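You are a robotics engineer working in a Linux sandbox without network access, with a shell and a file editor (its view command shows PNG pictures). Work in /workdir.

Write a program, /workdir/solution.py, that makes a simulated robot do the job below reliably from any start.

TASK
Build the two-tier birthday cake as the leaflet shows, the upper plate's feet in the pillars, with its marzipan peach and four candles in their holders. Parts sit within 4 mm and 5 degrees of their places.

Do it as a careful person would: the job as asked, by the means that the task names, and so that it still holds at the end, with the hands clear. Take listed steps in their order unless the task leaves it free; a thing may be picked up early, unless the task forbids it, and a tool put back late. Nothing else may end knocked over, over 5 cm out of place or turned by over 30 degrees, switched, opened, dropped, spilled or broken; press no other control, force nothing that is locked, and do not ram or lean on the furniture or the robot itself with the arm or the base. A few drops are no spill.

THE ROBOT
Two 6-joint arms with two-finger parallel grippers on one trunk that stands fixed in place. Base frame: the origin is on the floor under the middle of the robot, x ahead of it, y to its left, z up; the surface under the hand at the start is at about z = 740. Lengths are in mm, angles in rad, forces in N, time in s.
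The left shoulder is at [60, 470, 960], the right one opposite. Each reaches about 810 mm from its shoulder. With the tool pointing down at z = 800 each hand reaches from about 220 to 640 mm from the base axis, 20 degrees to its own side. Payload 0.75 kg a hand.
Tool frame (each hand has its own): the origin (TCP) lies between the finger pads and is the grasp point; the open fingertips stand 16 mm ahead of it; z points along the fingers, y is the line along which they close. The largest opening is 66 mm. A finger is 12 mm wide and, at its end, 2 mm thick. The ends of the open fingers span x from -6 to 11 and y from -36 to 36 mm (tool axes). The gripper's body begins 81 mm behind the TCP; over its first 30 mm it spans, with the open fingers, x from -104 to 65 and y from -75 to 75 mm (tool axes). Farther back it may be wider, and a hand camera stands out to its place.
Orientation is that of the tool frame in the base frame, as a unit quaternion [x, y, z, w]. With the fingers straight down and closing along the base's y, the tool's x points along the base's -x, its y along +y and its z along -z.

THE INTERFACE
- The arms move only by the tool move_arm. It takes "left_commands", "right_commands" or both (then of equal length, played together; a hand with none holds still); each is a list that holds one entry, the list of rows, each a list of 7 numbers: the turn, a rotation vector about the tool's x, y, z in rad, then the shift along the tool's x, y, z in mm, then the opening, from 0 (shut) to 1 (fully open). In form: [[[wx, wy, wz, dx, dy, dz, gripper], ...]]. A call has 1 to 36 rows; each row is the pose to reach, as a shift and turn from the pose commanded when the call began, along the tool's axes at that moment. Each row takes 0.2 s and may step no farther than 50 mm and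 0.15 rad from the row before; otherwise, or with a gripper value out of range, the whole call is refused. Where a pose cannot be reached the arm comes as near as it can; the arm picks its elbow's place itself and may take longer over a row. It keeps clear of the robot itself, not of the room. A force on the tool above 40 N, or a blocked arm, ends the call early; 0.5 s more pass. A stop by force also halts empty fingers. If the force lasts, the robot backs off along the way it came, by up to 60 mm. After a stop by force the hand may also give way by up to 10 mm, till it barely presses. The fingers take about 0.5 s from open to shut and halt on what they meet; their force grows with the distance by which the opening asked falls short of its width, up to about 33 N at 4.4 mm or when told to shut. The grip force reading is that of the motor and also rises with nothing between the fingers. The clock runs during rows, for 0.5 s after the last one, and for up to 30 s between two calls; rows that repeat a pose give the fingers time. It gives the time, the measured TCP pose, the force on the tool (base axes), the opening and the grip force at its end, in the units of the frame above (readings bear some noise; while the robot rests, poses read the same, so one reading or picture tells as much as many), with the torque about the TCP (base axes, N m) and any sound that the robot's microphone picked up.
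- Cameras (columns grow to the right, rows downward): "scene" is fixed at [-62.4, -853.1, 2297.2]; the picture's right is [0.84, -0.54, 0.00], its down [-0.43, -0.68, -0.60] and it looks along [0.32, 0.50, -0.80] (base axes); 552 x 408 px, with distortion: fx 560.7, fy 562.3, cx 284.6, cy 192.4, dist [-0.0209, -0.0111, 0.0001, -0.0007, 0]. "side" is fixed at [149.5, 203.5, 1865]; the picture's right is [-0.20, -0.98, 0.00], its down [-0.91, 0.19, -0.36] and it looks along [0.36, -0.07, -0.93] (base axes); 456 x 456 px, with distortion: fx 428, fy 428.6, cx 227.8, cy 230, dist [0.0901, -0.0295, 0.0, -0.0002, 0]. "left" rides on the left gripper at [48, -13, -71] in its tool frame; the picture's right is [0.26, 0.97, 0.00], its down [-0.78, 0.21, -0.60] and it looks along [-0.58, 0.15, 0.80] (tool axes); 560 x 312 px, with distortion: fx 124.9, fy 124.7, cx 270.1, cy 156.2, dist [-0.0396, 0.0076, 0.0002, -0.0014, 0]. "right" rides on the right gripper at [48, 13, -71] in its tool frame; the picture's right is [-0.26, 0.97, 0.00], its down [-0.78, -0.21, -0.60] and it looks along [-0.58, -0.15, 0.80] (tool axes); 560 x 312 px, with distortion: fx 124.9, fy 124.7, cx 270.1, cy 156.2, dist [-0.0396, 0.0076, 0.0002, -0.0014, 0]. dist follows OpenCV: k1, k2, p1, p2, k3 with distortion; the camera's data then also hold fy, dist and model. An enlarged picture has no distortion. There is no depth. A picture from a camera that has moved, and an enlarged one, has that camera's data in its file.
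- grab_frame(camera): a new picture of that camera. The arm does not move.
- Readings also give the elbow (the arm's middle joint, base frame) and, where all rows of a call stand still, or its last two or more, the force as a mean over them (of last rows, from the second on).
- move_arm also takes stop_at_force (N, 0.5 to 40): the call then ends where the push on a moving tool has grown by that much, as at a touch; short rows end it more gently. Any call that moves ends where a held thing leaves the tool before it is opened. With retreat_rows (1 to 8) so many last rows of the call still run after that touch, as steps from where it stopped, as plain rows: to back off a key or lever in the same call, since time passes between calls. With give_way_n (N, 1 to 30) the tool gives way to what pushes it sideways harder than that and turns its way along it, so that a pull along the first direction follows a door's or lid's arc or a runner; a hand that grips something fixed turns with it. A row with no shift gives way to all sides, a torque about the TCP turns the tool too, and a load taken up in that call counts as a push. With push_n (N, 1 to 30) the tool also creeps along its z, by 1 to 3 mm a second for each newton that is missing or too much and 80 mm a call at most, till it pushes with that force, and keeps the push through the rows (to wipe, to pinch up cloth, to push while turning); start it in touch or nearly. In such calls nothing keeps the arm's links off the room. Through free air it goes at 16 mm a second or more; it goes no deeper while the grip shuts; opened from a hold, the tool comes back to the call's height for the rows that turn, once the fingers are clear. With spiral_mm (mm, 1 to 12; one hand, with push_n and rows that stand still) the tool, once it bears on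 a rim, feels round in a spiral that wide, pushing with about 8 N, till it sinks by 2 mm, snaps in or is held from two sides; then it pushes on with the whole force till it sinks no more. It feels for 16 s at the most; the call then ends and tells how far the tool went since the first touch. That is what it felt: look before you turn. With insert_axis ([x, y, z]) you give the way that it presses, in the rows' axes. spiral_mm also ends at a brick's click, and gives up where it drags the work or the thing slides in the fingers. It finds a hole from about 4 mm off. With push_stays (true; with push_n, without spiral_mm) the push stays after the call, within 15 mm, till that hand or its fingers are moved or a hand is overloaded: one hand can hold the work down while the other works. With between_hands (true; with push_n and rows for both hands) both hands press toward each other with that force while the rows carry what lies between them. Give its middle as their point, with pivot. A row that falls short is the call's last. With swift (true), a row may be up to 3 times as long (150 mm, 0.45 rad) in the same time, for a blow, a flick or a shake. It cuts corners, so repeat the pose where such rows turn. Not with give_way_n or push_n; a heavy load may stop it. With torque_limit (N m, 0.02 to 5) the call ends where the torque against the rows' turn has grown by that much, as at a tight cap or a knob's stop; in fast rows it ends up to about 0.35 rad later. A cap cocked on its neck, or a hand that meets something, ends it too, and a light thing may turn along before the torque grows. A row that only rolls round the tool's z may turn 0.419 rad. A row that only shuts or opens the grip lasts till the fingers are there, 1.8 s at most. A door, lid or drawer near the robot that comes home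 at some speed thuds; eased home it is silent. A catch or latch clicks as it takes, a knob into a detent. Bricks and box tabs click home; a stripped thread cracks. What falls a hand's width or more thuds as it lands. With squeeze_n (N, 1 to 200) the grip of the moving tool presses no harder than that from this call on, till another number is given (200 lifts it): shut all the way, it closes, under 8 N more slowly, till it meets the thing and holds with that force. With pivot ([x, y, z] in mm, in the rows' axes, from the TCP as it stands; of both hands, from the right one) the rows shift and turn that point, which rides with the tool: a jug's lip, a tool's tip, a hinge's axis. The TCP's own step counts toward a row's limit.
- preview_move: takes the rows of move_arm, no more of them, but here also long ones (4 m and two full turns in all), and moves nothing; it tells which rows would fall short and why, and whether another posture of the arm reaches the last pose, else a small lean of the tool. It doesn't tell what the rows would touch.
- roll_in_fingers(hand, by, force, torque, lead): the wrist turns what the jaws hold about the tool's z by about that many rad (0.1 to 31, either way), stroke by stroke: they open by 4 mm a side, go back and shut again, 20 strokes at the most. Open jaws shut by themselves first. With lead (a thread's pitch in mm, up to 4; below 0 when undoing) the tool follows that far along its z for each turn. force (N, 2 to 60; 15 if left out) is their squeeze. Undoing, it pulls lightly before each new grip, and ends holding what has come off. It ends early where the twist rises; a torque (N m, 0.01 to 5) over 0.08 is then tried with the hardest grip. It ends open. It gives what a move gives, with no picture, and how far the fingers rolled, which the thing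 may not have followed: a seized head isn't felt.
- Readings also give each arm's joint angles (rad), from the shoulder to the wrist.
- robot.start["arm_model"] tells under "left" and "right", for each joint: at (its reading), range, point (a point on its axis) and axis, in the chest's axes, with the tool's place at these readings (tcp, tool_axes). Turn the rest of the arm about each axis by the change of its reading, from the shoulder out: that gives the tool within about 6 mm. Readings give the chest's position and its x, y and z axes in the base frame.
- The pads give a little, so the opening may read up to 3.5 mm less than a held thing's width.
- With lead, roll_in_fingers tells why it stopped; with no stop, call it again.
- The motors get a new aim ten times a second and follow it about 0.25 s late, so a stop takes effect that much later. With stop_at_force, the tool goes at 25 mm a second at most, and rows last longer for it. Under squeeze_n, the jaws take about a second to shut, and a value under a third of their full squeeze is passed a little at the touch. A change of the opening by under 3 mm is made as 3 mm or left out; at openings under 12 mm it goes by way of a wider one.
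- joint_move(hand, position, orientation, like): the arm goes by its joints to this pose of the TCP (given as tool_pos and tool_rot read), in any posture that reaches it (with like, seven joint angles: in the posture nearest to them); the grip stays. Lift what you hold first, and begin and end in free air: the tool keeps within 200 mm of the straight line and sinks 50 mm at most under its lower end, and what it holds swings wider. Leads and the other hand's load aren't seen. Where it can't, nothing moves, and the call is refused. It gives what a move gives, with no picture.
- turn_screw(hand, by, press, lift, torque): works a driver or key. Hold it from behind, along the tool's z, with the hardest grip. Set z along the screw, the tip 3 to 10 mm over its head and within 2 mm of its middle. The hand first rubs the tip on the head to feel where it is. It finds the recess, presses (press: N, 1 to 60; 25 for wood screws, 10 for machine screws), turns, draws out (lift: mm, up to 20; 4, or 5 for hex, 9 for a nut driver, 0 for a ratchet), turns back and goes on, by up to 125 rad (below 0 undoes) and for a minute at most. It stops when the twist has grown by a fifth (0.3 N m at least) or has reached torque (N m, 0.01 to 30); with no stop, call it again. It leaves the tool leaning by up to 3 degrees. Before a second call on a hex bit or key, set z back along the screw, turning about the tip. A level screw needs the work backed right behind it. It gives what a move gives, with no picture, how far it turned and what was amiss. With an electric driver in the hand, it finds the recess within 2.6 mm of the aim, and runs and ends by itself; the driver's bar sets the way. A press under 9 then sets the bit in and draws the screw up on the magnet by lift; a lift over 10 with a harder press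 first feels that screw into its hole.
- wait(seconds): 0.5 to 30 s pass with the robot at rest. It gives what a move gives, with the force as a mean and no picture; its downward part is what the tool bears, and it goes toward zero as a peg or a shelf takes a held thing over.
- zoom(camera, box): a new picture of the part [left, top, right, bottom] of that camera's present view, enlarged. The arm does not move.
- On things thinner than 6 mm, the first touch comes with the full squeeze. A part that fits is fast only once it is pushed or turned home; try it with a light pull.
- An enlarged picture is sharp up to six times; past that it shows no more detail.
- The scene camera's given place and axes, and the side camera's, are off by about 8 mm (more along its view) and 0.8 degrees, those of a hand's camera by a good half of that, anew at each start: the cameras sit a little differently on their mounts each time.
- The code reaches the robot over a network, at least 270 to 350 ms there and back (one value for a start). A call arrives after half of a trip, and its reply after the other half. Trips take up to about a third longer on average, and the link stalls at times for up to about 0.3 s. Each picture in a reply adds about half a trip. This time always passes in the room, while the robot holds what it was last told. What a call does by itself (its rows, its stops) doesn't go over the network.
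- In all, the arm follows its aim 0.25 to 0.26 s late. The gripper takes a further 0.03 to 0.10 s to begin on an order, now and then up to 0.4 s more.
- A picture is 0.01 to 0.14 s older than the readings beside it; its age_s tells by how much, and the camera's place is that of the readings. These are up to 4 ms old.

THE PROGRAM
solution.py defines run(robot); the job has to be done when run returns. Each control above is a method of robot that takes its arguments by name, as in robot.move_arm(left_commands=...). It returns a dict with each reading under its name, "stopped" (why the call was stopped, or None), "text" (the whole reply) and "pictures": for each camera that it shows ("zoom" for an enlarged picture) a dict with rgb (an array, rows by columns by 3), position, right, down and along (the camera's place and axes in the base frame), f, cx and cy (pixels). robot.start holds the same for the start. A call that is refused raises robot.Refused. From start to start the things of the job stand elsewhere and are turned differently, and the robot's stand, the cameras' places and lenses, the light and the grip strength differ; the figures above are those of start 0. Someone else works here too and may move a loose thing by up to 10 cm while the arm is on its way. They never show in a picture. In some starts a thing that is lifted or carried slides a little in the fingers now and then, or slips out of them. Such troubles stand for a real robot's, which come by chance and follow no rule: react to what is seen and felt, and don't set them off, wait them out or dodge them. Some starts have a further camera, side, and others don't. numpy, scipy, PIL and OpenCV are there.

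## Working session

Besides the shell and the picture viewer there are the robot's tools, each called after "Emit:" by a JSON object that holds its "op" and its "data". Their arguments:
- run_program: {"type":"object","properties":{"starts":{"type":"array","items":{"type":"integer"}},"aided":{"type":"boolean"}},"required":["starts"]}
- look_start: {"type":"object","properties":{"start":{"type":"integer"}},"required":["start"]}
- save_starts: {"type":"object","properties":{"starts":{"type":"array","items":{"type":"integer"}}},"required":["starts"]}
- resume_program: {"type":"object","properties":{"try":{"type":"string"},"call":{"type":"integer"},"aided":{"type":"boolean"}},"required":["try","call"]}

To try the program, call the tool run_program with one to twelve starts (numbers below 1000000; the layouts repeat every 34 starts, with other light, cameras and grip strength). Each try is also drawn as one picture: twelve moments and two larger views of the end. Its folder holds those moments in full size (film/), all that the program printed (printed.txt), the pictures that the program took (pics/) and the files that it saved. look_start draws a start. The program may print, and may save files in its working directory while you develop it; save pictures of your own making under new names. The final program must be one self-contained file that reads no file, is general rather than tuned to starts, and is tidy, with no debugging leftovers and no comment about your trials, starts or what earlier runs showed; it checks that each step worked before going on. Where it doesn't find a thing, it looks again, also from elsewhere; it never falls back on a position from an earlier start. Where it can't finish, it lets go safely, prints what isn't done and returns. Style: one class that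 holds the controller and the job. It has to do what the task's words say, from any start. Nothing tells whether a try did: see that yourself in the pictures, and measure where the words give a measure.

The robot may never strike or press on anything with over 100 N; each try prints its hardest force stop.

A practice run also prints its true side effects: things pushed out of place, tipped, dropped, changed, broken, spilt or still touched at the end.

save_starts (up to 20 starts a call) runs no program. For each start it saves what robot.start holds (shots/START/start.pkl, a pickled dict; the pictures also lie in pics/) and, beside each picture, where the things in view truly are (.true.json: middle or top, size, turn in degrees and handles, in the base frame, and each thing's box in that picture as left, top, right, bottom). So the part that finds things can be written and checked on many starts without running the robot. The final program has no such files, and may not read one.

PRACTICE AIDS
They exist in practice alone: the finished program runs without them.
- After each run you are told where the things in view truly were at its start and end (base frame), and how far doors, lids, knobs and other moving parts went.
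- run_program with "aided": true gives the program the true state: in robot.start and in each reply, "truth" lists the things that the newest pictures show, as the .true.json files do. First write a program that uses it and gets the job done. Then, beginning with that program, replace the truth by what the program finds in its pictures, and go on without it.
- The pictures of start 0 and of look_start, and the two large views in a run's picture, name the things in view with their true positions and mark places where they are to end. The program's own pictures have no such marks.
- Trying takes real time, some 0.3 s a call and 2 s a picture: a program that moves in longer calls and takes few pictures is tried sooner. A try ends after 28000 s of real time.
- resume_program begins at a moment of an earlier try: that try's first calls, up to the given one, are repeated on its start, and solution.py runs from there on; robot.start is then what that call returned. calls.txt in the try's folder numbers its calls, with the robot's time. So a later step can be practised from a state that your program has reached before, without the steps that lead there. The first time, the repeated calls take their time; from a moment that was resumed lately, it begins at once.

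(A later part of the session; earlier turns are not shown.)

```bash
cd /workdir; cat src/10_geometry.py src/20_vision.py src/25_outline.py
```

```text
"""Builds the two-tier birthday cake of the leaflet.

Lengths are in mm and angles in rad. Poses are 4 x 4 matrices in the base frame.
"""
import itertools
from types import SimpleNamespace as Record

import cv2
import numpy as np
from scipy import ndimage
from scipy.optimize import least_squares
from scipy.sparse.csgraph import dijkstra
from scipy.spatial.transform import Rotation

UP = np.array([0.0, 0.0, 1.0])
TABLE = 740.0

# The arms. The third of the seven joint readings is a dummy.
JOINTS = [0, 1, 3, 4, 5, 6]
UPPER_ARM, FOREARM, HAND, ELBOW_BEND = 305.85, 300.0, 199.7, 0.196
FINGERTIP, PAD_MIDDLE, WIDEST = 15.3, 3.3, 66.0
CAMERA = np.array([48.0, 12.7, -71.0])
LEVERS = np.array([600.0, 600.0, 450.0, 200.0, 220.0, 120.0])  # how far a turn of each joint moves the hand
AMPLE = 25.0  # more room than this is not reckoned
SPARE = 9.0  # how much wider than a part the fingers open
STANDOFF, LIFT = 40.0, 48.0  # how far behind and above a grasp the free air begins
THERE, BEHIND, ABOVE = range(3)
TIER = 49.0  # from the plate's underside to the top of the small cake
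CLASP, GENTLE = 45.0, 8  # opening and greatest squeeze with which that tier is held
FRICTION = np.array([3.2, 20.0, 7.5, 4.0, 5.0, 4.0]) / 1000
SCATTER = np.array([0.7, 0.7, 1.2, 2.0, 2.0, 2.5]) / 1000
SOFTNESS = np.array([0.0, 47.5, 19.0, 45.0, 45.0, 0.0]) / 1e6
# Expected size of an arm's errors: joint offsets, sag, shift and tilt of its foot, camera mount.
ARM_SPREAD = np.r_[0.01, 0.01, 0.01, 0.04, 0.05, 0.07, 0.01, 0.01, [8.0] * 3, 0.004, 0.004, [7.0] * 3, [0.007] * 3]


def ring(radius, count, first=0.0, height=0.0):
    """Points spaced evenly on a level circle."""
    angle = first + 2 * np.pi * np.arange(count) / count
    return np.c_[radius * np.cos(angle), radius * np.sin(angle), np.full(count, height)]


# Things that are known by the holes in their top; the origin of each is the middle of that top.
HOLES = {
    "large cake": Record(points=ring(60, 4, np.pi / 4), radius=7.7, top=822.0, size=75),
    "small cake": Record(points=np.vstack([ring(31, 4), np.zeros(3)]), radius=3.9, top=833.0, size=45),
}


# ---------------------------------------------------------------- geometry

def norm(v):
    return np.sqrt(np.einsum("...i,...i", v, v))


def unit(v):
    v = np.asarray(v, float)
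    return v / np.maximum(norm(v), 1e-12)[..., None]


def turn(axis, angle):
    """Rotation matrices about the x, y or z axis (0, 1, 2)."""
    i, j = (axis + 1) % 3, (axis + 2) % 3
    matrix = np.zeros(np.shape(angle) + (3, 3))
    matrix[..., axis, axis] = 1
    matrix[..., i, i] = matrix[..., j, j] = np.cos(angle)
    matrix[..., j, i] = np.sin(angle)
    matrix[..., i, j] = -np.sin(angle)
    return matrix


def spin(vector):
    return cv2.Rodrigues(np.asarray(vector, float))[0]


def spin_of(matrix):
    return Rotation.from_matrix(matrix).as_rotvec()


def swing(a, b):
    """The smallest rotation that takes direction a to direction b."""
    axis = np.cross(a, b)
    return spin(unit(axis if norm(axis) > 1e-9 else across(a)[0]) * angle_between(a, b))


def angle_between(a, b):
    return np.arctan2(norm(np.cross(a, b)), np.sum(np.multiply(a, b), axis=-1))


def across(axis):
    """Two unit vectors that are square to the axis and to each other."""
    first = unit(np.cross(UP if abs(axis[2]) < 0.95 else [0.0, 1.0, 0.0], axis))
    return np.array([first, np.cross(axis, first)])


def pose(rotation, position):
    matrix = np.zeros(np.broadcast_shapes(np.shape(rotation)[:-2], np.shape(position)[:-1]) + (4, 4))
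    matrix[..., :3, :3], matrix[..., :3, 3], matrix[..., 3, 3] = rotation, position, 1
    return matrix


def shifted(frame, shift):
    return pose(frame[..., :3, :3], frame[..., :3, 3] + shift)


def nudged(frame, change):
    """The frame shifted by change[:3] and turned about its origin by change[3:]."""
    return pose(spin(change[3:]) @ frame[:3, :3], frame[:3, 3] + change[:3])


def backed(tool, distance):
    """The tool pose drawn back along the fingers."""
    return shifted(tool, -distance * tool[..., :3, 2])


def outward(frame, points):
    """Points of a frame in the frame around it."""
    points = np.asarray(points, float)
    if points.ndim == 1:
        return frame[..., :3, :3] @ points + frame[..., :3, 3]
    return points @ np.swapaxes(frame[..., :3, :3], -1, -2) + frame[..., None, :3, 3]


def inward(frame, points):
    """Points of the surrounding frame in the given one."""
    return (np.asarray(points, float) - frame[:3, 3]) @ frame[:3, :3]


def difference(goal, frame):
    """Shift and turn that lead from the frame to the goal."""
    return np.r_[goal[:3, 3] - frame[:3, 3], spin_of(goal[:3, :3] @ frame[:3, :3].T)]


def attitude(heading, slope, roll=0.0):
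    """Tool axes for fingers that point along the heading and down by the slope."""
    return turn(2, heading) @ turn(1, np.pi / 2 + slope) @ turn(2, roll)


def upright(direction):
    """Axes whose z has that direction."""
    return turn(2, bearing(direction)) @ turn(1, np.arccos(np.clip(direction[..., 2], -1, 1)))


def wrap(angle, period=2 * np.pi):
    return (angle + period / 2) % period - period / 2


def bearing(vector):
    return np.arctan2(vector[..., 1], vector[..., 0])


def grid(*values):
    """Every combination of the values, as one flat array for each."""
    return [axis.ravel() for axis in np.meshgrid(*values, indexing="ij")]


# ---------------------------------------------------------------- arm kinematics

def links(arm, q):
    """Elbow, wrist and tool pose of the ideal arm."""
    waist = turn(2, arm.side * q[..., 0])
    elbow = arm.shoulder + UPPER_ARM * (waist @ turn(1, q[..., 1] + ELBOW_BEND))[..., 2]
    forearm = waist @ turn(1, q[..., 1] + q[..., 2])
    wrist = elbow + FOREARM * forearm[..., 2]
    axes = forearm @ turn(2, arm.side * q[..., 3]) @ turn(1, q[..., 4]) @ turn(2, arm.side * q[..., 5])
    return elbow, wrist, pose(axes, wrist + HAND * axes[..., 2])


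def joint_error(arm, q, errors):
    """How far the links stand from their motors: fixed offsets and sag under their own weight."""
    elbow, wrist, tool = links(arm, q)
    near = norm((elbow - arm.shoulder)[..., :2])
    far = norm(((wrist + tool[..., :3, 3]) / 2 - arm.shoulder)[..., :2])
    error = np.zeros_like(q) + errors[:6]
    error[..., 1] += errors[6] * ((far + 0.6 * near) / 600 - 1)
    error[..., 2] += errors[7] * ((far - near) / 350 - 1)
    return error


def droop(arm, q):
    """How far a command has to lie from the motor angles q for the soft joints to carry the arm."""
    _, wrist, tool = links(arm, q + np.vstack([np.zeros(6), 1e-3 * np.eye(6)]))
    height = (wrist[:, 2] + tool[:, 2, 3]) / 2
    return SOFTNESS * (height[1:] - height[0]) / 1e-3


def footing(arm, errors):
    tilt = spin([errors[11], errors[12], 0])
    return pose(tilt, arm.shoulder - tilt @ arm.shoulder + errors[8:11])


def tool_pose(arm, q, errors=None):
    """Where the tool truly is at the motor angles q."""
    errors = arm.errors if errors is None else errors
    return footing(arm, errors) @ links(arm, q + joint_error(arm, q, errors))[2]


def posture(arm, tool, bend=1):
    """Motor angles for a true pose of the tool, the wrist bent down (1) or up (-1); NaN where out of reach."""
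    tool = np.linalg.inv(footing(arm, arm.errors)) @ tool
    wrist = tool[..., :3, 3] - HAND * tool[..., :3, 2] - arm.shoulder
    fold = (norm(wrist) ** 2 - UPPER_ARM ** 2 - FOREARM ** 2) / (2 * UPPER_ARM * FOREARM)
    fold = np.where(np.abs(fold) < 1, np.arccos(np.clip(fold, -1, 1)), np.nan)
    lean = (np.arctan2(norm(wrist[..., :2]), wrist[..., 2])
            - np.arctan2(FOREARM * np.sin(fold), UPPER_ARM + FOREARM * np.cos(fold)))
    rest = np.swapaxes(turn(2, bearing(wrist)) @ turn(1, lean + fold), -1, -2) @ tool[..., :3, :3]
    q = np.stack([arm.side * bearing(wrist), lean - ELBOW_BEND, fold + ELBOW_BEND,
                  arm.side * np.arctan2(bend * rest[..., 1, 2], bend * rest[..., 0, 2]),
                  bend * np.arccos(np.clip(rest[..., 2, 2], -1, 1)),
                  arm.side * np.arctan2(bend * rest[..., 2, 1], -bend * rest[..., 2, 0])], axis=-1)
    return q - joint_error(arm, q, arm.errors)


def ease(arm, q):
    """How far a posture is from the joints' ends, a straight elbow and a straight wrist; below 0 is too near."""
    room = np.minimum(q - arm.lowest, arm.highest - q).min(axis=-1) - 0.07
    room = np.minimum(room, np.minimum(q[..., 2] - 0.45, np.abs(q[..., 4]) - 0.2))
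    return np.nan_to_num(room, nan=-1.0)


# ---------------------------------------------------------------- pictures

def stated_pose(picture):
    axes = np.array([picture["right"], picture["down"], picture["along"]]).T
    return pose(Rotation.from_matrix(axes).as_matrix(), picture["position"])


def as_view(camera, picture, frame):
    rgb = cv2.GaussianBlur(picture["rgb"].astype(np.float32), (0, 0), 0.7)
    return Record(camera=camera, pose=frame, rgb=rgb, logs=np.log(rgb + 12),
                  focal=np.array([picture["f"], picture.get("fy", picture["f"])]),
                  centre=np.array([picture["cx"], picture["cy"]]))


def project(view, points, frame=None):
    """Pixels of points; frame stands in for the view's own pose."""
    local = inward(view.pose if frame is None else frame, points)
    return local[..., :2] / np.maximum(local[..., 2:], 1.0) * view.focal + view.centre


def rays(view, pixels):
    """Directions in which the pixels look."""
    flat = (np.asarray(pixels, float) - view.centre) / view.focal
    return unit(np.concatenate([flat, np.ones_like(flat[..., :1])], axis=-1)) @ view.pose[:3, :3].T


def on_plane(view, pixels, origin, normal=UP):
    """Where the pixels' rays meet a plane."""
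    eye, along = view.pose[:3, 3], rays(view, pixels)
    return eye + along * (np.dot(origin - eye, normal) / (along @ normal))[..., None]


def scale_at(view, point):
    """Pixels per mm at a point."""
    return view.focal[0] / max(inward(view.pose, point)[2], 10.0)


def in_picture(view, pixels, margin=0):
    size = np.array(view.rgb.shape[1::-1])
    return np.all((pixels >= margin) & (pixels <= size - 1 - margin), axis=-1)


def sample(image, pixels):
    return ndimage.map_coordinates(image, [pixels[..., 1], pixels[..., 0]], order=1, mode="nearest")


def colours_at(view, points):
    """Logarithmic colours that the view shows at the points; NaN outside of it."""
    pixels = project(view, points).astype(np.float32).reshape(-1, points.shape[-2], 2)
    return cv2.remap(view.logs, pixels, None, cv2.INTER_LINEAR, borderValue=(np.nan,) * 3).reshape(points.shape)


def fit_circle(points):
    """Centre, radius and misfit of the circle through most of the points."""
    keep = np.ones(len(points), bool)
    for _ in range(3):
        terms = np.linalg.lstsq(np.c_[2 * points[keep], np.ones(keep.sum())],
                                np.sum(points[keep] ** 2, axis=1), rcond=None)[0]
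        distance = norm(points - terms[:2])
        miss = np.abs(distance - np.median(distance))
        keep = miss <= 3 * np.median(miss) + 1e-6
    return terms[:2], np.median(distance), np.percentile(miss, 75)


def find_holes(view, plane, radius):
    """Pixels of the middles of dark round holes of that radius in a plane of icing or wood."""
    light = view.rgb.sum(axis=2) + 1
    width = int(np.clip(4 * radius * scale_at(view, plane[:3, 3]), 9, 151)) | 1
    dark = light < 0.6 * cv2.morphologyEx(light, cv2.MORPH_CLOSE, np.ones((width, width), np.uint8))
    _, _, stats, middles = cv2.connectedComponentsWithStats(dark.astype(np.uint8))
    small = (stats[:, 4] >= 5) & (stats[:, 2:4].max(axis=1) < width)
    spokes, steps = ring(1.0, 36), radius * np.linspace(1.7, 0.3, 57)
    found = []
    for pixel in middles[small]:
        middle = inward(plane, on_plane(view, pixel, plane[:3, 3], plane[:3, 2]))
        around = project(view, outward(plane, middle + 1.55 * radius * spokes))
        if not in_picture(view, around).all():
            continue
        red, green, blue = view.rgb[tuple(np.round(around).astype(int).T[::-1])].T
        if np.mean((red > 0.95 * green) & (red > 1.1 * blue) & (red > 60)) < 0.85:
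            continue
        for _ in range(2):
            level = sample(light, project(view, outward(plane, middle + steps[None, :, None] * spokes[:, None])))
            level /= level[:, :10].mean(axis=1, keepdims=True)
            edge = middle + steps[np.argmax(level < 0.86, axis=1), None] * spokes
            middle[:2], size, misfit = fit_circle(edge[:, :2])
        if 0.72 < size / radius < 1.28 and misfit < 0.1 * radius:
            found.append(project(view, outward(plane, middle)))
    return np.reshape(found, (-1, 2))


def match_pattern(seen, pattern, least, tolerance):
    """Ways to lay a flat pattern on points in a plane: (pose, pattern indices, point indices), the fullest only."""
    matches = []
    for a, b in itertools.combinations(range(len(seen)), 2):
        for i, j in itertools.permutations(range(len(pattern)), 2):
            span, model = seen[b] - seen[a], pattern[j] - pattern[i]
            if abs(norm(span) - norm(model)) > tolerance:
                continue
            axes = turn(2, bearing(span) - bearing(model))
            frame = pose(axes, (seen[a] + seen[b] - axes @ (pattern[i] + pattern[j])) / 2)
            gaps = norm(outward(frame, pattern)[:, None] - seen)
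            hit = np.flatnonzero(gaps.min(axis=1) < tolerance)
            if len(hit) >= least:
                matches.append((frame, hit, gaps.argmin(axis=1)[hit]))
    most = max((len(match[1]) for match in matches), default=0)
    return [match for match in matches if len(match[1]) == most]


def sight(view, name, guess, least=4, slack=0.06):
    """The holes of a thing in a view, matched in the way that is nearest to its guessed pose; or None."""
    model = HOLES[name]
    pixels = find_holes(view, guess, model.radius)
    seen = inward(guess, on_plane(view, pixels, guess[:3, 3], guess[:3, 2]))
    nearest = np.argsort(norm(seen))[:12]
    matches = match_pattern(seen[nearest], model.points, least, slack * model.size)
    if not matches:
        return None
    frame, index, order = min(matches, key=lambda match: norm(outward(match[0], model.points) - model.points).sum())
    return Record(view=view, name=name, index=index, pixels=pixels[nearest][order], pose=guess @ frame)



# ---------------------------------------------------------------- outlines
# An outline is a table of points. Each row holds a place on an axis, the radius and phase round that axis as the
# camera sees it, whether the piece is a ball, a fixed normal (for straight edges) and the paint within.

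GREEN, BLUE, RED, WARM, LIGHT, PALE, DARK, WHITE = range(8)


def trace(paint, places, radius=0.0, phase=0.0, ball=False, normal=(0, 0, 0)):
    columns = np.broadcast_arrays(*np.transpose(places), radius, phase, ball, *normal, paint)
    return np.stack(columns, axis=1).astype(float)


def flanks(paint, heights, radii, count):
    """Both sides of a cylinder or cone."""
    places = np.repeat(np.linspace(*heights, count), 2)[:, None] * UP
    return trace(paint, places, np.repeat(np.linspace(*radii, count), 2), np.tile([0, np.pi], count))


def rim(paint, place, radius, count, half=0, ball=False):
    """A circle round the axis; half is 1 or -1 for the part that bounds the upper or lower end of a solid."""
    phase = (np.arange(count) + 0.5) / count * np.pi * (half or 2)
    return trace(paint, place * UP if np.isscalar(place) else place, radius, phase, ball)


def border(paint, corners, spacing):
    """The straight edges of a flat shape with these corners."""
    sides = np.roll(corners, -1, axis=0) - corners
    facing = unit(np.cross(sides[0], sides[1]))
    return np.vstack([trace(paint, np.linspace(corner, corner + side, int(norm(side) / spacing) + 2)[1:-1],
                            normal=np.cross(unit(side), facing)) for corner, side in zip(corners, sides)])


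def standing(shape, places):
    """What shows above a surface of an outline that stands in it at each of the places."""
    rows = np.vstack([shape + np.pad(place, (0, 7)) for place in places])
    return rows[rows[:, 2] >= 0]


def tint(paint, logs):
    """How strongly logarithmic colours lean toward a paint."""
    red, green, blue = logs[..., 0], logs[..., 1], logs[..., 2]
    if paint == GREEN:
        return (green - np.maximum(red, blue) - 0.08) / 0.25
    if paint == BLUE:
        return (np.minimum(blue - red, 3 * (blue - green) + 0.3) - 0.2) / 0.25
    if paint == RED:
        return (red - green - 0.35) / 0.3
    return (red - blue - 0.25) / 0.3 if paint == WARM else blue / 0.5


def contrast(paint, inner, outer):
    """How well the colours on both sides of an edge go with a thing of that paint, up to 1."""
    step = inner - outer
    if paint == WHITE:
        return np.tanh((np.abs(step[..., 2]) + np.abs(step[..., 2] - step[..., 0])) ** 2 / 0.1)
    if paint == LIGHT:
        return np.tanh(step[..., 0] / 0.3)
    if paint in (PALE, DARK):
        return np.tanh(step[..., 2] / (0.3 if paint == PALE else -0.25)).clip(-0.3)
    return tint(paint, inner).clip(0, 1) - tint(paint, outer).clip(0, 1)


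def agreement(shape, view, frames, width):
    """For each pose, the share of the outline that the view shows within that width."""
    eye = np.einsum("nji,nj->ni", frames[:, :3, :3], view.pose[:3, 3] - frames[:, :3, 3])
    sight_line = unit(shape[:, :3] - eye[:, None])
    away, steep = unit(sight_line * [1, 1, 0]), sight_line[..., 2:]
    level = np.sqrt(1 - steep ** 2)
    aside, upward = away[..., [1, 0, 2]] * [-1, 1, 0], level * UP - steep * away
    radius, ball, paints = shape[:, 3:4], shape[:, 5:6] > 0, shape[:, 9]
    cos, sin = np.cos(shape[:, 4:5]), np.sin(shape[:, 4:5])
    points = shape[:, :3] + radius * (cos * aside + sin * np.where(ball, upward, -np.sign(steep) * away))
    normals = np.where(radius > 0, np.where(ball, 1, np.abs(steep) + 1e-3) * cos * aside + sin * upward, shape[:, 6:9])
    weights = np.where((np.abs(sin) < 1e-6) & (radius > 0), level, norm(normals)[..., None])[..., 0]
    normals = unit(normals)
    depth = np.where(radius > 0, np.minimum(width, 0.8 * radius), width)
    inner, outer = colours_at(view, outward(frames, np.array([points - depth * normals, points + width * normals])))
    return sum(np.nansum(weights[:, own] * contrast(paint, inner[:, own], outer[:, own]), axis=1)
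               for paint in set(paints) for own in [paints == paint]) / len(shape)


def scatter(frames, spread, random, pivot=0.0):
    """The poses, each shifted and turned at random; the turn is about the point at the pivot's height."""
    change = random.normal(size=(len(frames), 6)) * spread
    axes = (Rotation.from_rotvec(change[:, 3:]) * Rotation.from_matrix(frames[:, :3, :3])).as_matrix()
    return pose(axes, frames[:, :3, 3] + change[:, :3] + pivot * (frames[:, :3, 2] - axes[:, :, 2]))


def fit_outline(shape, views, frames, spread, pivot=0.0, finest=0.5):
    """The pose, grown from the given ones, in which the outline agrees best with the views; and how well with each."""
    random = np.random.default_rng(len(views))
    frames = np.reshape(frames, (-1, 4, 4))
    for scale in np.geomspace(1, 0.015, 16):
        if len(frames) < 100:
            count = int(150 + 500 * scale)
            sizes = scale * np.multiply(spread, random.uniform(0.3, 1.3, (count, 1)))
            parents, better, worse = (random.choice(frames[:len(frames) // part + 1], count) for part in (1, 2, 1))
            parents[::2] = (better @ np.linalg.inv(worse) @ parents)[::2]
            sizes[::2] /= 4
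            frames = np.concatenate([frames, scatter(parents, sizes, random, pivot)])
        width = max(0.7 * scale * spread[0], finest)
        shares = np.array([agreement(shape, view, frames, max(width, 1.5 / scale_at(view, frames[0, :3, 3])))
                           for view in views])
        best = np.argsort(-shares.sum(axis=0))[:int(15 + 25 * scale)]
        frames = frames[best]
    return frames[0], shares[:, best[0]]
```

```bash
cd /workdir; cat src/30_solids.py src/35_things.py src/40_motion.py
```

```text
# ---------------------------------------------------------------- solids

def box(x, y, z):
    return Record(pose=pose(np.eye(3), np.mean([x, y, z], axis=1)), half=np.ptp([x, y, z], axis=1) / 2)


def drum(radius, z):
    return Record(pose=pose(np.eye(3), np.mean(z) * UP), half=np.array([radius, np.ptp(z) / 2]))


def placed(frame, solids):
    return [Record(pose=frame @ solid.pose, half=solid.half) for solid in solids]


def distance_from(solid, points):
    local = np.abs(inward(solid.pose, points))
    if len(solid.half) == 2:
        local = np.stack([np.hypot(local[..., 0], local[..., 1]), local[..., 2]], axis=-1)
    beyond = local - solid.half
    return norm(np.maximum(beyond, 0)) + np.minimum(beyond.max(axis=-1), 0)


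def finger_points(gap):
    """Points on the fingers, in the tool frame."""
    z, along_x, along_y, side = grid([FINGERTIP, 11, 6, 0, -7, -15, -24, -36, -52, -66], [0, 0.5, 1], [0, 1], [-1, 1])
    low = np.interp(z, [-60, -52, FINGERTIP], [-20, -27, -1.7])
    high = np.interp(z, [-60, -52, -36, FINGERTIP], [20, 28, 19, 8.3])
    thickness = np.where(along_y, np.minimum(1.2 + 0.46 * (FINGERTIP - z), 27.5), 0.087 * (FINGERTIP - z))
    return np.c_[low + along_x * (high - low), side * (gap / 2 + thickness), z]


def hand_points(gap):
    """Points on the fingers, their rail, the two camera housings and the wrist."""
    housing = [[x, y, z] for x, z in ((-100, -96), (-114, -120), (-75, -140), (-60, -115), (-80, -105), (-38, -95))
               for y in (-25, 0, 25)]
    return np.vstack([finger_points(gap), housing,
                      np.transpose(grid([-20, 20], np.linspace(-76, 76, 9), [-73, -103])),
                      np.transpose(grid([42, 63], [-21, 0, 21], [-71, -92])),
                      np.transpose(grid([-35, 35], [-30, 0, 30], [-135, -165, -200, -230]))])


def arm_solids(arm, q, gap):
    """The arm as an obstacle to the other one."""
    elbow, wrist, _ = links(arm, q)
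    tips, roots = gap / 2 + 10, gap / 2 + 28
    hand = [box((-10, 13), (-tips, tips), (-10, FINGERTIP)), box((-27, 28), (-roots, roots), (-73, -15)),
            box((-25, 25), (-76, 76), (-103, -70)), box((-114, 63), (-25, 25), (-140, -71)),
            box((-35, 35), (-30, 30), (-230, -100))]
    if arm.load:
        hand += placed(arm.load.pose, SOLIDS[arm.load.kind])
    forearm = pose(upright(unit(wrist - elbow)), elbow)
    return placed(tool_pose(arm, q), hand) + placed(forearm, [drum(40, (0, FOREARM))])


def clearance(arm, q, gap, solids, load=None):
    """For each posture, how far the arm and its load stay from the solids and the hand from its own forearm."""
    elbow, wrist, _ = links(arm, q)
    tools = tool_pose(arm, q)
    points = hand_points(gap)
    radii = 0.04 * (FINGERTIP - points[:, 2])
    if load is not None:
        points, radii = np.vstack([points, load[:, :3]]), np.r_[radii, load[:, 3]]
    forearm = wrist[:, None] + np.linspace(0, 1, 7)[:, None] * (elbow - wrist)[:, None]
    wings = outward(tools, [[-114, 0, -120], [-75, 0, -140], [0, 76, -103], [0, -76, -103]])
    room = np.minimum(norm(wings[:, :, None] - forearm[:, None, 1:]).min(axis=(1, 2)) - 45, AMPLE)
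    groups = [(outward(tools, points[part]), radii[part]) for part in (points[:, 2] > -60, points[:, 2] <= -60)]
    for cloud, sizes in groups + [(forearm, 36.0)]:
        middle = cloud.mean(axis=1)
        extent = np.max(norm(cloud[:1] - middle[:1, None]) + sizes, initial=0)
        for solid in solids:
            near = distance_from(solid, middle) - extent < np.where(room > -4, room, -np.inf)
            room[near] = np.minimum(room[near], (distance_from(solid, cloud[near]) - sizes).min(axis=1))
    return room


def route(arm, start, goal, room_at, random):
    """Postures that lead from start to goal in straight joint moves with room to spare; None if none is found."""
    ends = room_at(np.array([start, goal]))

    def clear(q):
        spare = [end - 2 + 0.1 * norm((q - fixed) * LEVERS) for end, fixed in zip(ends, (start, goal))]
        return room_at(q) >= np.minimum(np.minimum(*spare), AMPLE - 5)

    for wander in (0.15, 0.3, 0.6):
        nodes = start + np.clip(random.uniform(-0.5, 1.5, (120, 1)), 0, 1) * (goal - start)
        nodes += wander * random.uniform(0.1, 1, (120, 1)) * (random.normal(size=(120, 6)) - [0, 1.5, 0.5, 0, 0, 0])
        nodes = np.clip(nodes, arm.lowest + 0.1, arm.highest - 0.1)
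        nodes = np.vstack([start, goal, nodes[clear(nodes)]])
        lengths = norm((nodes[:, None] - nodes) * LEVERS) + 50
        tried = set()
        for _ in range(150):
            before = dijkstra(lengths, indices=1, return_predecessors=True)[1]
            if before[0] < 0:
                break
            path = [0]
            while path[-1] != 1:
                path.append(before[path[-1]])
            for a, b in set(zip(path, path[1:])) - tried:
                tried.add((a, b))
                if not clear(np.linspace(nodes[a], nodes[b], int(lengths[a, b] / 12))).all():
                    lengths[a, b] = lengths[b, a] = 0
                    break
            else:
                return nodes[path]
    return None


# ---------------------------------------------------------------- the things of the job
# Cakes and blocks have their origin in the middle of their top, the leaflet in the middle of its lower edge, and a
# part on its axis at the height where it rests in its seat.

FEET = ring(60, 4, np.pi / 4)
LEAFLET_LEAN = pose(turn(1, 0.49), np.zeros(3))
SOLIDS = {
    "table": [box((-500, 1500), (-1500, 1500), (-200, 0))],
    "stand": [box((-500, 180), (-1500, 1500), (0, 95)), box((-500, 130), (-1500, 1500), (0, 200))],
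    "unknown": [box((200, 1500), (-1500, 1500), (0, 150)), box((680, 1500), (-1500, 150), (0, 300)),
                box((-500, 1500), (620, 1500), (0, 900))],
    "room": [box((385, 900), (-1500, 1500), (-200, 900)), box((-900, 900), (590, 900), (-200, 900))],
    "large cake": [drum(116, (-82, -69)), drum(96, (-82, 1))],
    "small cake": [drum(48, (-45, 0)), drum(73, (-49, -44))],
    "riser": [drum(42, (-93, -85)), drum(29, (-93, -49))],
    "pillar block": [box((-50, 50), (-50, 50), (-40, 0))],
    "candle block": [box((-115, 115), (-45, 45), (-26, 0))],
    "leaflet": placed(LEAFLET_LEAN, [box((0, 150), (-215, 215), (0, 300))]),
    "pillar": [drum(10.5, (0, 50)), drum(6, (-64, 0))],
    "peach": [drum(13, (0, 26)), drum(2.3, (-18, 0))],
    "holder": [drum(8, (0, 13)), drum(2.3, (-18, 0))],
    "candle": [drum(3, (0, 64))],
}

SPIKE = [((-17.5, -14.5), (1.0, 2.1), 3), ((-13, -2), (2.3, 2.3), 7)]
SQUARE = ring(np.sqrt(2), 4, np.pi / 4)
OUTLINES = {
    "large cake": np.vstack([rim(WARM, 0.0, 92, 16, 1), rim(WARM, -66.0, 92, 16, -1)]),
    "small cake": np.vstack([rim(WARM, 0.0, 45, 16, 1), rim(WARM, -42.0, 45, 16, -1)]),
    "plate": np.vstack([rim(PALE, -45.0, 73.2, 72)] + [rim(DARK, foot - 45 * UP, 5.0, 16) for foot in FEET]),
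    "pillar block": np.vstack([border(paint, SQUARE * 50, 12) for paint in (WARM, LIGHT)]),
    "candle block": np.vstack([border(paint, SQUARE * [115, 45, 0], 18) for paint in (WARM, LIGHT)]),
    "leaflet": border(LIGHT, outward(LEAFLET_LEAN, SQUARE[:, ::-1] * [0, 210, 150] + 150 * UP), 15),
    "pillar": np.vstack([flanks(WHITE, (-63, -58), (3.4, 5.6), 2), flanks(WHITE, (-55, -3), (6, 6), 14),
                         flanks(WHITE, (1, 4), (10.5, 10.5), 2), flanks(WHITE, (10, 36), (8, 8), 6),
                         flanks(WHITE, (43, 49), (10.5, 10.5), 3), rim(WHITE, -64.0, 3, 3, -1),
                         rim(WHITE, 0.0, 10.5, 8, -1), rim(WHITE, 50.0, 10.5, 12), rim(DARK, 50.0, 6.3, 12)]),
    "peach": np.vstack([flanks(WHITE, *piece) for piece in SPIKE]
                       + [rim(WHITE, -18.0, 0.8, 2, -1), rim(RED, 12.5, 13.0, 32, ball=True),
                          flanks(GREEN, (26.5, 29), (1.5, 1.7), 3), rim(GREEN, 29.5, 1.7, 4, 1)]),
    "holder": np.vstack([flanks(GREEN, *piece) for piece in SPIKE]
                        + [rim(GREEN, -18.0, 0.8, 2, -1), flanks(GREEN, (1, 9.5), (7.5, 7.5), 6),
                           rim(GREEN, 0.0, 7.5, 12, -1), rim(GREEN, 13.0, 8.4, 12, 1), rim(DARK, 13.0, 4.6, 10)]),
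    "candle": np.vstack([flanks(BLUE, (2, 58), (3, 3), 18), rim(BLUE, 0.0, 3, 6, -1), rim(BLUE, 60.0, 3, 6, 1)]),
}

# middle and girth: height and radius of the part's body; ends: its lowest and highest point; rest: tilt and height of
# its middle when it lies on the table; seats: its places on its cake; depth: how deep it goes in; drop: how far above
# its seat it is let go; grips: height and width of a place to hold it, and how far the fingers reach past its axis;
# force: the squeeze in N.
PARTS = {
    "pillar": Record(paint=WHITE, middle=28.0, girth=8.0, ends=(-64, 50), rest=(np.pi / 2, 10.5), cake="large cake",
                     seats=FEET, depth=64.0, drop=38.0, grips=[(28.0, 16.0, 8.0)], force=200),
    "peach": Record(paint=RED, middle=12.5, girth=13.0, ends=(-18, 26), rest=(1.25, 13.0), cake="small cake",
                    seats=np.zeros((1, 3)), depth=18.0, drop=5.0, grips=[(12.5, 26.0, 8.0)], force=4),
    "holder": Record(paint=GREEN, middle=6.5, girth=7.5, ends=(-18, 13), rest=(np.pi / 2, 7.5), cake="small cake",
                     seats=ring(31, 4), depth=18.0, drop=7.0, grips=[(6.5, 15.0, 6.0), (-8.0, 4.6, 3.5)], force=200),
    "candle": Record(paint=BLUE, middle=40.0, girth=3.0, ends=(0, 60), rest=(np.pi / 2, 3.0), cake="small cake",
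                     seats=ring(31, 4, height=3.0), depth=10.0, drop=3.0, grips=[(44.0, 6.0, 7.0), (44.0, 6.0, 3.5)],
                     force=200),
}
HEADINGS = np.radians(np.arange(-180, 180, 6.0))
# The blocks: the height of their top, and the parts that come in them.
BLOCKS = {
    "pillar block": Record(top=780.0, kind="pillar", places=25 * SQUARE + 30 * UP),
    "candle block": Record(top=766.0, kind="candle", places=np.array([[45.0 * k - 88, 25, -20] for k in range(4)])),
}


def grasps(height, width, bite):
    """The tool poses in a part's frame that hold it at one place, in rows of one slope and roll; and for each row a
    liking for work at a seat and for laying the part on the table."""
    slope, roll = grid(np.radians(np.arange(-85, 86, 10.0)), [0, np.pi])
    depth = np.clip((bite - 5 * np.abs(np.sin(slope))) / np.cos(slope), 0, 7)
    pads = np.c_[np.full(len(slope), PAD_MIDDLE), np.zeros(len(slope)), FINGERTIP - depth]
    axes = attitude(HEADINGS, slope[:, None], roll[:, None])
    return Record(tools=pose(axes, height * UP - np.einsum("nmij,nj->nmi", axes, pads)), width=width,
                  liking=0.1 * (bite - 7) - 0.06 * roll - 0.2 * np.abs(slope - 0.5),
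                  for_table=0.1 * (bite - 7) - 0.5 * slope ** 2)


def rate(arm, tools, width, solids):
    """How well the arm can hold a thing at each tool pose, come there along its fingers and leave upward (below 0: not
    at all); and the postures there, behind and above."""
    stages = np.stack([tools, backed(tools, STANDOFF), shifted(tools, LIFT * UP)], axis=-3)
    q = np.array([posture(arm, stages, bend) for bend in (1, -1)])
    easy = np.minimum(ease(arm, q).min(axis=-1), 0.8 - np.ptp(q, axis=-2).max(axis=-1))
    lowest = (tools[..., 2, :3] @ hand_points(width + SPARE).T).min(axis=-1) + tools[..., 2, 3]
    room = np.where((easy > 0) & (lowest > TABLE - 2.5), AMPLE, -np.inf)
    for stage in (THERE, BEHIND, ABOVE):
        good = room > -2
        room[good] = np.minimum(room[good], clearance(arm, q[good][:, stage], width + SPARE, solids))
    scores = np.where(room > -2, np.minimum((room + 2) / 10, 1) * (0.7 + easy.clip(0, 0.3)), -1.0)
    return scores.max(axis=0), np.where((scores[0] >= scores[1])[..., None, None], q[0], q[1])


def under_plate(hand, reach, height, slope, gap):
    """A tool pose in the small cake's frame, rolled to one hand (1) or the other (-1), with the lower fingertip that
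    far from the plate's middle and that high over its underside. The slope is in degrees."""
    axes = attitude(0.0, np.radians(slope), hand * np.pi / 2)
    return pose(axes, [-reach, 0, height - TIER] - axes @ [PAD_MIDDLE, -hand * gap / 2, FINGERTIP])


def between_pads(frame, middle):
    """A part's pose in the tool frame once the closing fingers have centred it."""
    axis = unit(frame[:3, 2] * [1, 0, 1])
    return pose(swing(frame[:3, 2], axis) @ frame[:3, :3], outward(frame, middle * UP) * [1, 0, 1] - middle * axis)


def beads(kind):
    """A part as a row of balls: place and radius of each."""
    return np.array([[0, 0, solid.pose[2, 3] + offset, solid.half[0]] for solid in SOLIDS[kind]
                     for offset in np.linspace(-1, 1, 5) * max(solid.half[1] - solid.half[0], 0)])


def middle_of(part):
    return outward(part.pose, PARTS[part.kind].middle * UP)



class CakeBuilder:
    """Controls the robot and builds the cake. A step that goes wrong raises RuntimeError and is tried anew."""

    def __init__(self, robot):
        self.robot = robot
        self.reading = robot.start
        self.random = np.random.default_rng(0)
        self.lenses = {name: as_view(name, picture, stated_pose(picture))
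                       for name, picture in robot.start["pictures"].items()}
        self.arms = {name: self.new_arm(name, side) for name, side in (("left", -1), ("right", 1))}
        self.places = {name: pose(np.eye(3), TABLE * UP) for name in ("table", "stand", "unknown")}
        self.parts = [Record(kind=kind, pose=None, sure=False, seat=None) for kind in PARTS for _ in PARTS[kind].seats]

    def new_arm(self, name, side):
        model = self.robot.start["arm_model"][name]
        lowest, highest = np.array(model["range"])[JOINTS].T
        tool, camera = self.read_pose(name), self.lenses[name].pose
        mount = pose(tool[:3, :3].T @ camera[:3, :3], CAMERA * [1, side, 1])
        return Record(name=name, side=side, lowest=lowest, highest=highest,
                      shoulder=np.add(model["point"][1], np.round(self.reading["chest position"])),
                      mount=mount, camera_shift=(camera - tool @ mount)[:3, 3],
                      errors=np.zeros(len(ARM_SPREAD)), bias=np.zeros(6), friction=FRICTION.copy(),
                      command=None, opening=WIDEST, load=None, way_out=None)

    # ------------------------------------------------------------ readings

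    def read_pose(self, name):
        return pose(Rotation.from_quat(self.reading[name + "_tool_rot"]).as_matrix(), self.reading[name + "_tool_pos"])

    def joints(self, arm, picture=None):
        """Motor angles: the coarse joint readings, refined by the read pose of the tool or by that of a picture."""
        q = np.array(self.reading[arm.name + "_joint angles"])[JOINTS]
        read, weight = self.read_pose(arm.name), np.r_[[4.0] * 3, [900.0] * 3]
        if picture is not None:
            read, weight = shifted(stated_pose(picture), -arm.camera_shift) @ np.linalg.inv(arm.mount), 8 * weight
        frames = links(arm, q + np.vstack([np.zeros(6), 1e-4 * np.eye(6)]))[2]
        slope = np.array([difference(frame, frames[0]) * weight / 1e-4 for frame in frames[1:]]).T
        miss = difference(read, frames[0]) * weight
        return q + np.linalg.solve(slope.T @ slope + np.eye(6) / 0.0006 ** 2, slope.T @ miss)

    def tool(self, arm):
        return tool_pose(arm, self.joints(arm))

    def gap(self, arm):
        return self.reading[arm.name + "_finger_gap"]

    def other(self, arm):
        return self.arms["left" if arm.name == "right" else "right"]

    def nearest_arm(self, point):
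        return min(self.arms.values(), key=lambda arm: norm(point - arm.shoulder))

    def solids(self, *without):
        """All that stands about, but for the named things and the given parts."""
        things = [(name, frame) for name, frame in self.places.items() if name not in without]
        things += [(part.kind, part.pose) for part in self.parts
                   if part.pose is not None and not any(part is left for left in without)]
        return [solid for name, frame in things for solid in placed(frame, SOLIDS[name])]

    def neighbour(self, arm):
        """The other arm as an obstacle."""
        other = self.other(arm)
        return arm_solids(other, self.joints(other), self.gap(other))

    # ------------------------------------------------------------ motion

    def lead(self, arm, q, way):
        """The command that brings the joints to q against their friction and weight."""
        return q + droop(arm, q) + arm.bias + way * arm.friction

    def send(self, arm, command):
        frame = links(arm, command)[2]
        try:
            self.reading = self.robot.joint_move(hand=arm.name, position=frame[:3, 3].tolist(),
                                                 orientation=Rotation.from_matrix(frame[:3, :3]).as_quat().tolist(),
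                                                 like=np.insert(command, 2, 0.0).tolist())
        except self.robot.Refused as refusal:
            raise RuntimeError(f"the {arm.name} arm would not move: {refusal}") from refusal
        arm.command = command

    def step(self, arm, q, learn=True):
        """A short, exact move. Takes up the joints' slack first, and learns from where they come to rest."""
        start = self.joints(arm)
        way = np.clip((q - start) / SCATTER, -1, 1)
        taut = self.lead(arm, start, 0.7 * way)
        if np.max((taut - arm.command) * way) > 0.008:
            self.send(arm, taut)
        self.send(arm, self.lead(arm, q, way))
        if learn and not self.reading["stopped"]:
            miss = np.clip(q - self.joints(arm), -0.012, 0.012)
            arm.bias += 0.4 * miss
            arm.friction = np.clip(arm.friction + 0.1 * miss * way, 0.6 * FRICTION, 1.5 * FRICTION)

    def relax(self, arm):
        """Takes the strain off the joints, so that the arm stays where it is."""
        self.send(arm, self.lead(arm, self.joints(arm), 0.0))

    def glide(self, arm, goal, stride=15.0, within=np.inf, learn=True):
        """Moves the tool in a straight line, and again where it ends farther off than allowed."""
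        start = self.tool(arm)
        change = difference(goal, start)
        count = max(int(max(norm(change[:3]) / stride, norm(change[3:]) / 0.15) + 0.8), 1)
        path = posture(arm, np.array([nudged(start, change * (k + 1) / count) for k in range(count)]),
                       np.sign(arm.command[4]))
        if ease(arm, path).min() < -0.1 or np.abs(np.diff(np.vstack([self.joints(arm), path]), axis=0)).max() > 0.8:
            raise RuntimeError(f"the {arm.name} arm cannot follow the line")
        for q in path:
            self.step(arm, q, learn)
            self.check_move(arm)
        for _ in range(3):
            if norm((goal - self.tool(arm))[:3, 3] * [1, 1, 0.7]) > within:
                self.step(arm, path[-1], learn)

    def check_move(self, arm):
        if self.reading["stopped"] and "left the tool" not in self.reading["stopped"]:
            raise RuntimeError(self.reading["stopped"])
        if arm.load and not self.holds(arm):
            raise RuntimeError(f"the {arm.load.kind} slipped out of the {arm.name} hand")

    def holds(self, arm):
        return self.gap(arm) > max(arm.load.width - 9, 1.0)

    def travel(self, arm, goal):
        """Moves the arm to a posture, round whatever is in the way."""
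        solids, gap = self.solids() + self.neighbour(arm), self.gap(arm)
        load = arm.load and np.c_[outward(arm.load.pose, beads(arm.load.kind)[:, :3]), beads(arm.load.kind)[:, 3]]
        path = route(arm, self.joints(arm), goal, lambda q: clearance(arm, q, gap, solids, load), self.random)
        if path is None:
            raise RuntimeError(f"the {arm.name} arm has no free way")
        for start, end in zip(path, path[1:]):
            for q in np.linspace(start, end, int(norm((end - start) * LEVERS) / 300) + 2)[1:]:
                self.send(arm, self.lead(arm, q, np.clip((q - self.joints(arm)) / SCATTER, -1, 1)))
                self.check_move(arm)

    def park(self, arm):
        q = posture(arm, pose(attitude(0.2 * arm.side, 1.1), [350, -400 * arm.side, 1040]))
        if np.abs(q - self.joints(arm)).max() > 0.1:
            self.travel(arm, q)
            self.relax(arm)

    def grip(self, arm, opening, force=200):
        """Moves the fingers while the arm stands still."""
        if opening == arm.opening:
            return
        arm.opening = opening
        rows = [[0, 0, 0, 0, 0, 0, opening / WIDEST]] * 3
        self.reading = self.robot.move_arm(**{arm.name + "_commands": [rows]}, squeeze_n=force)
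        if self.reading["stopped"]:
            self.send(arm, arm.command)

    # ------------------------------------------------------------ cameras

    def camera_pose(self, camera, q=None, errors=None):
        if camera not in self.arms:
            return self.lenses[camera].pose
        arm = self.arms[camera]
        errors = arm.errors if errors is None else errors
        return tool_pose(arm, self.joints(arm) if q is None else q, errors) @ nudged(arm.mount, errors[13:])

    def look(self, camera, point, margin):
        """A new view, enlarged to a margin round the point as far as the camera sees it."""
        lens, frame = self.lenses[camera], self.camera_pose(camera)
        pixels = project(lens, point + margin * ring(1.0, 8)[:, :2] @ across(unit(point - frame[:3, 3])), frame)
        size = np.array(lens.rgb.shape[1::-1])
        span = size * np.clip((np.ptp(pixels, axis=0) / size).max(), 1 / 6, 0.9)
        corner = np.clip((pixels.min(axis=0) + pixels.max(axis=0) - span) / 2, 0, size - span)
        picture = self.robot.zoom(camera=camera, box=np.r_[corner, corner + span].tolist())["pictures"]["zoom"]
        q = self.joints(self.arms[camera], picture) if camera in self.arms else None
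        view = as_view(camera, picture, self.camera_pose(camera, q))
        view.joints = q
        return view

    def vantage(self, arm, point, size, distances, slopes, cost=None, others=None):
        """Takes the hand's camera to a place from which a thing of that size is in plain view. The cost of a place
        may depend on the posture, the line of sight and its length; others stands in for the other arm."""
        count, draw = 12000, self.random.uniform
        lines = attitude(bearing(point - arm.shoulder) + draw(-2.2, 2.2, count), draw(*slopes, count))[..., 2]
        aims = unit(np.c_[draw(-0.55, 0.05, count), draw(-0.7, 0.7, count) - 0.15 * arm.side, np.ones(count)])
        lengths = draw(*distances, count)
        axes = upright(lines) @ turn(2, draw(-np.pi, np.pi, count)) @ np.swapaxes(upright(aims), 1, 2)
        eye, lens = arm.mount[:3, 3] + arm.errors[13:16], self.lenses[arm.name]
        q = posture(arm, pose(axes, point - lengths[:, None] * lines - axes @ eye), self.random.choice([-1, 1], count))
        beside = np.arccos((aims @ unit(finger_points(self.gap(arm)) - eye).T).max(axis=1))
        rims = eye + (aims * lengths[:, None])[:, None] + ring(size, 8)
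        good = ((ease(arm, q) > 0.03) & (beside > np.maximum(size / lengths, 0.15))
                & in_picture(lens, project(lens, rims, arm.mount), 8).all(axis=1))
        q, lines, lengths = q[good], lines[good], lengths[good]
        costs = norm((q - self.joints(arm)) * LEVERS) / 1000 + (cost(q, lines, lengths) if cost else 0)
        solids = self.solids() + (self.neighbour(arm) if others is None else others)
        beams = point - (lengths[:, None] * np.linspace(0.1, 0.8, 20))[..., None] * lines[:, None]
        costs += 2 * np.any([distance_from(solid, beams).min(axis=1) < 3
                             for solid in solids if distance_from(solid, point) > 3], axis=0)
        for batch in np.array_split(q[np.argsort(costs)], 12):
            free = batch[clearance(arm, batch, self.gap(arm), solids) > AMPLE - 5]
            if len(free):
                self.travel(arm, free[0])
                self.relax(arm)
                return
        raise RuntimeError(f"the {arm.name} camera finds no place to look from")
```

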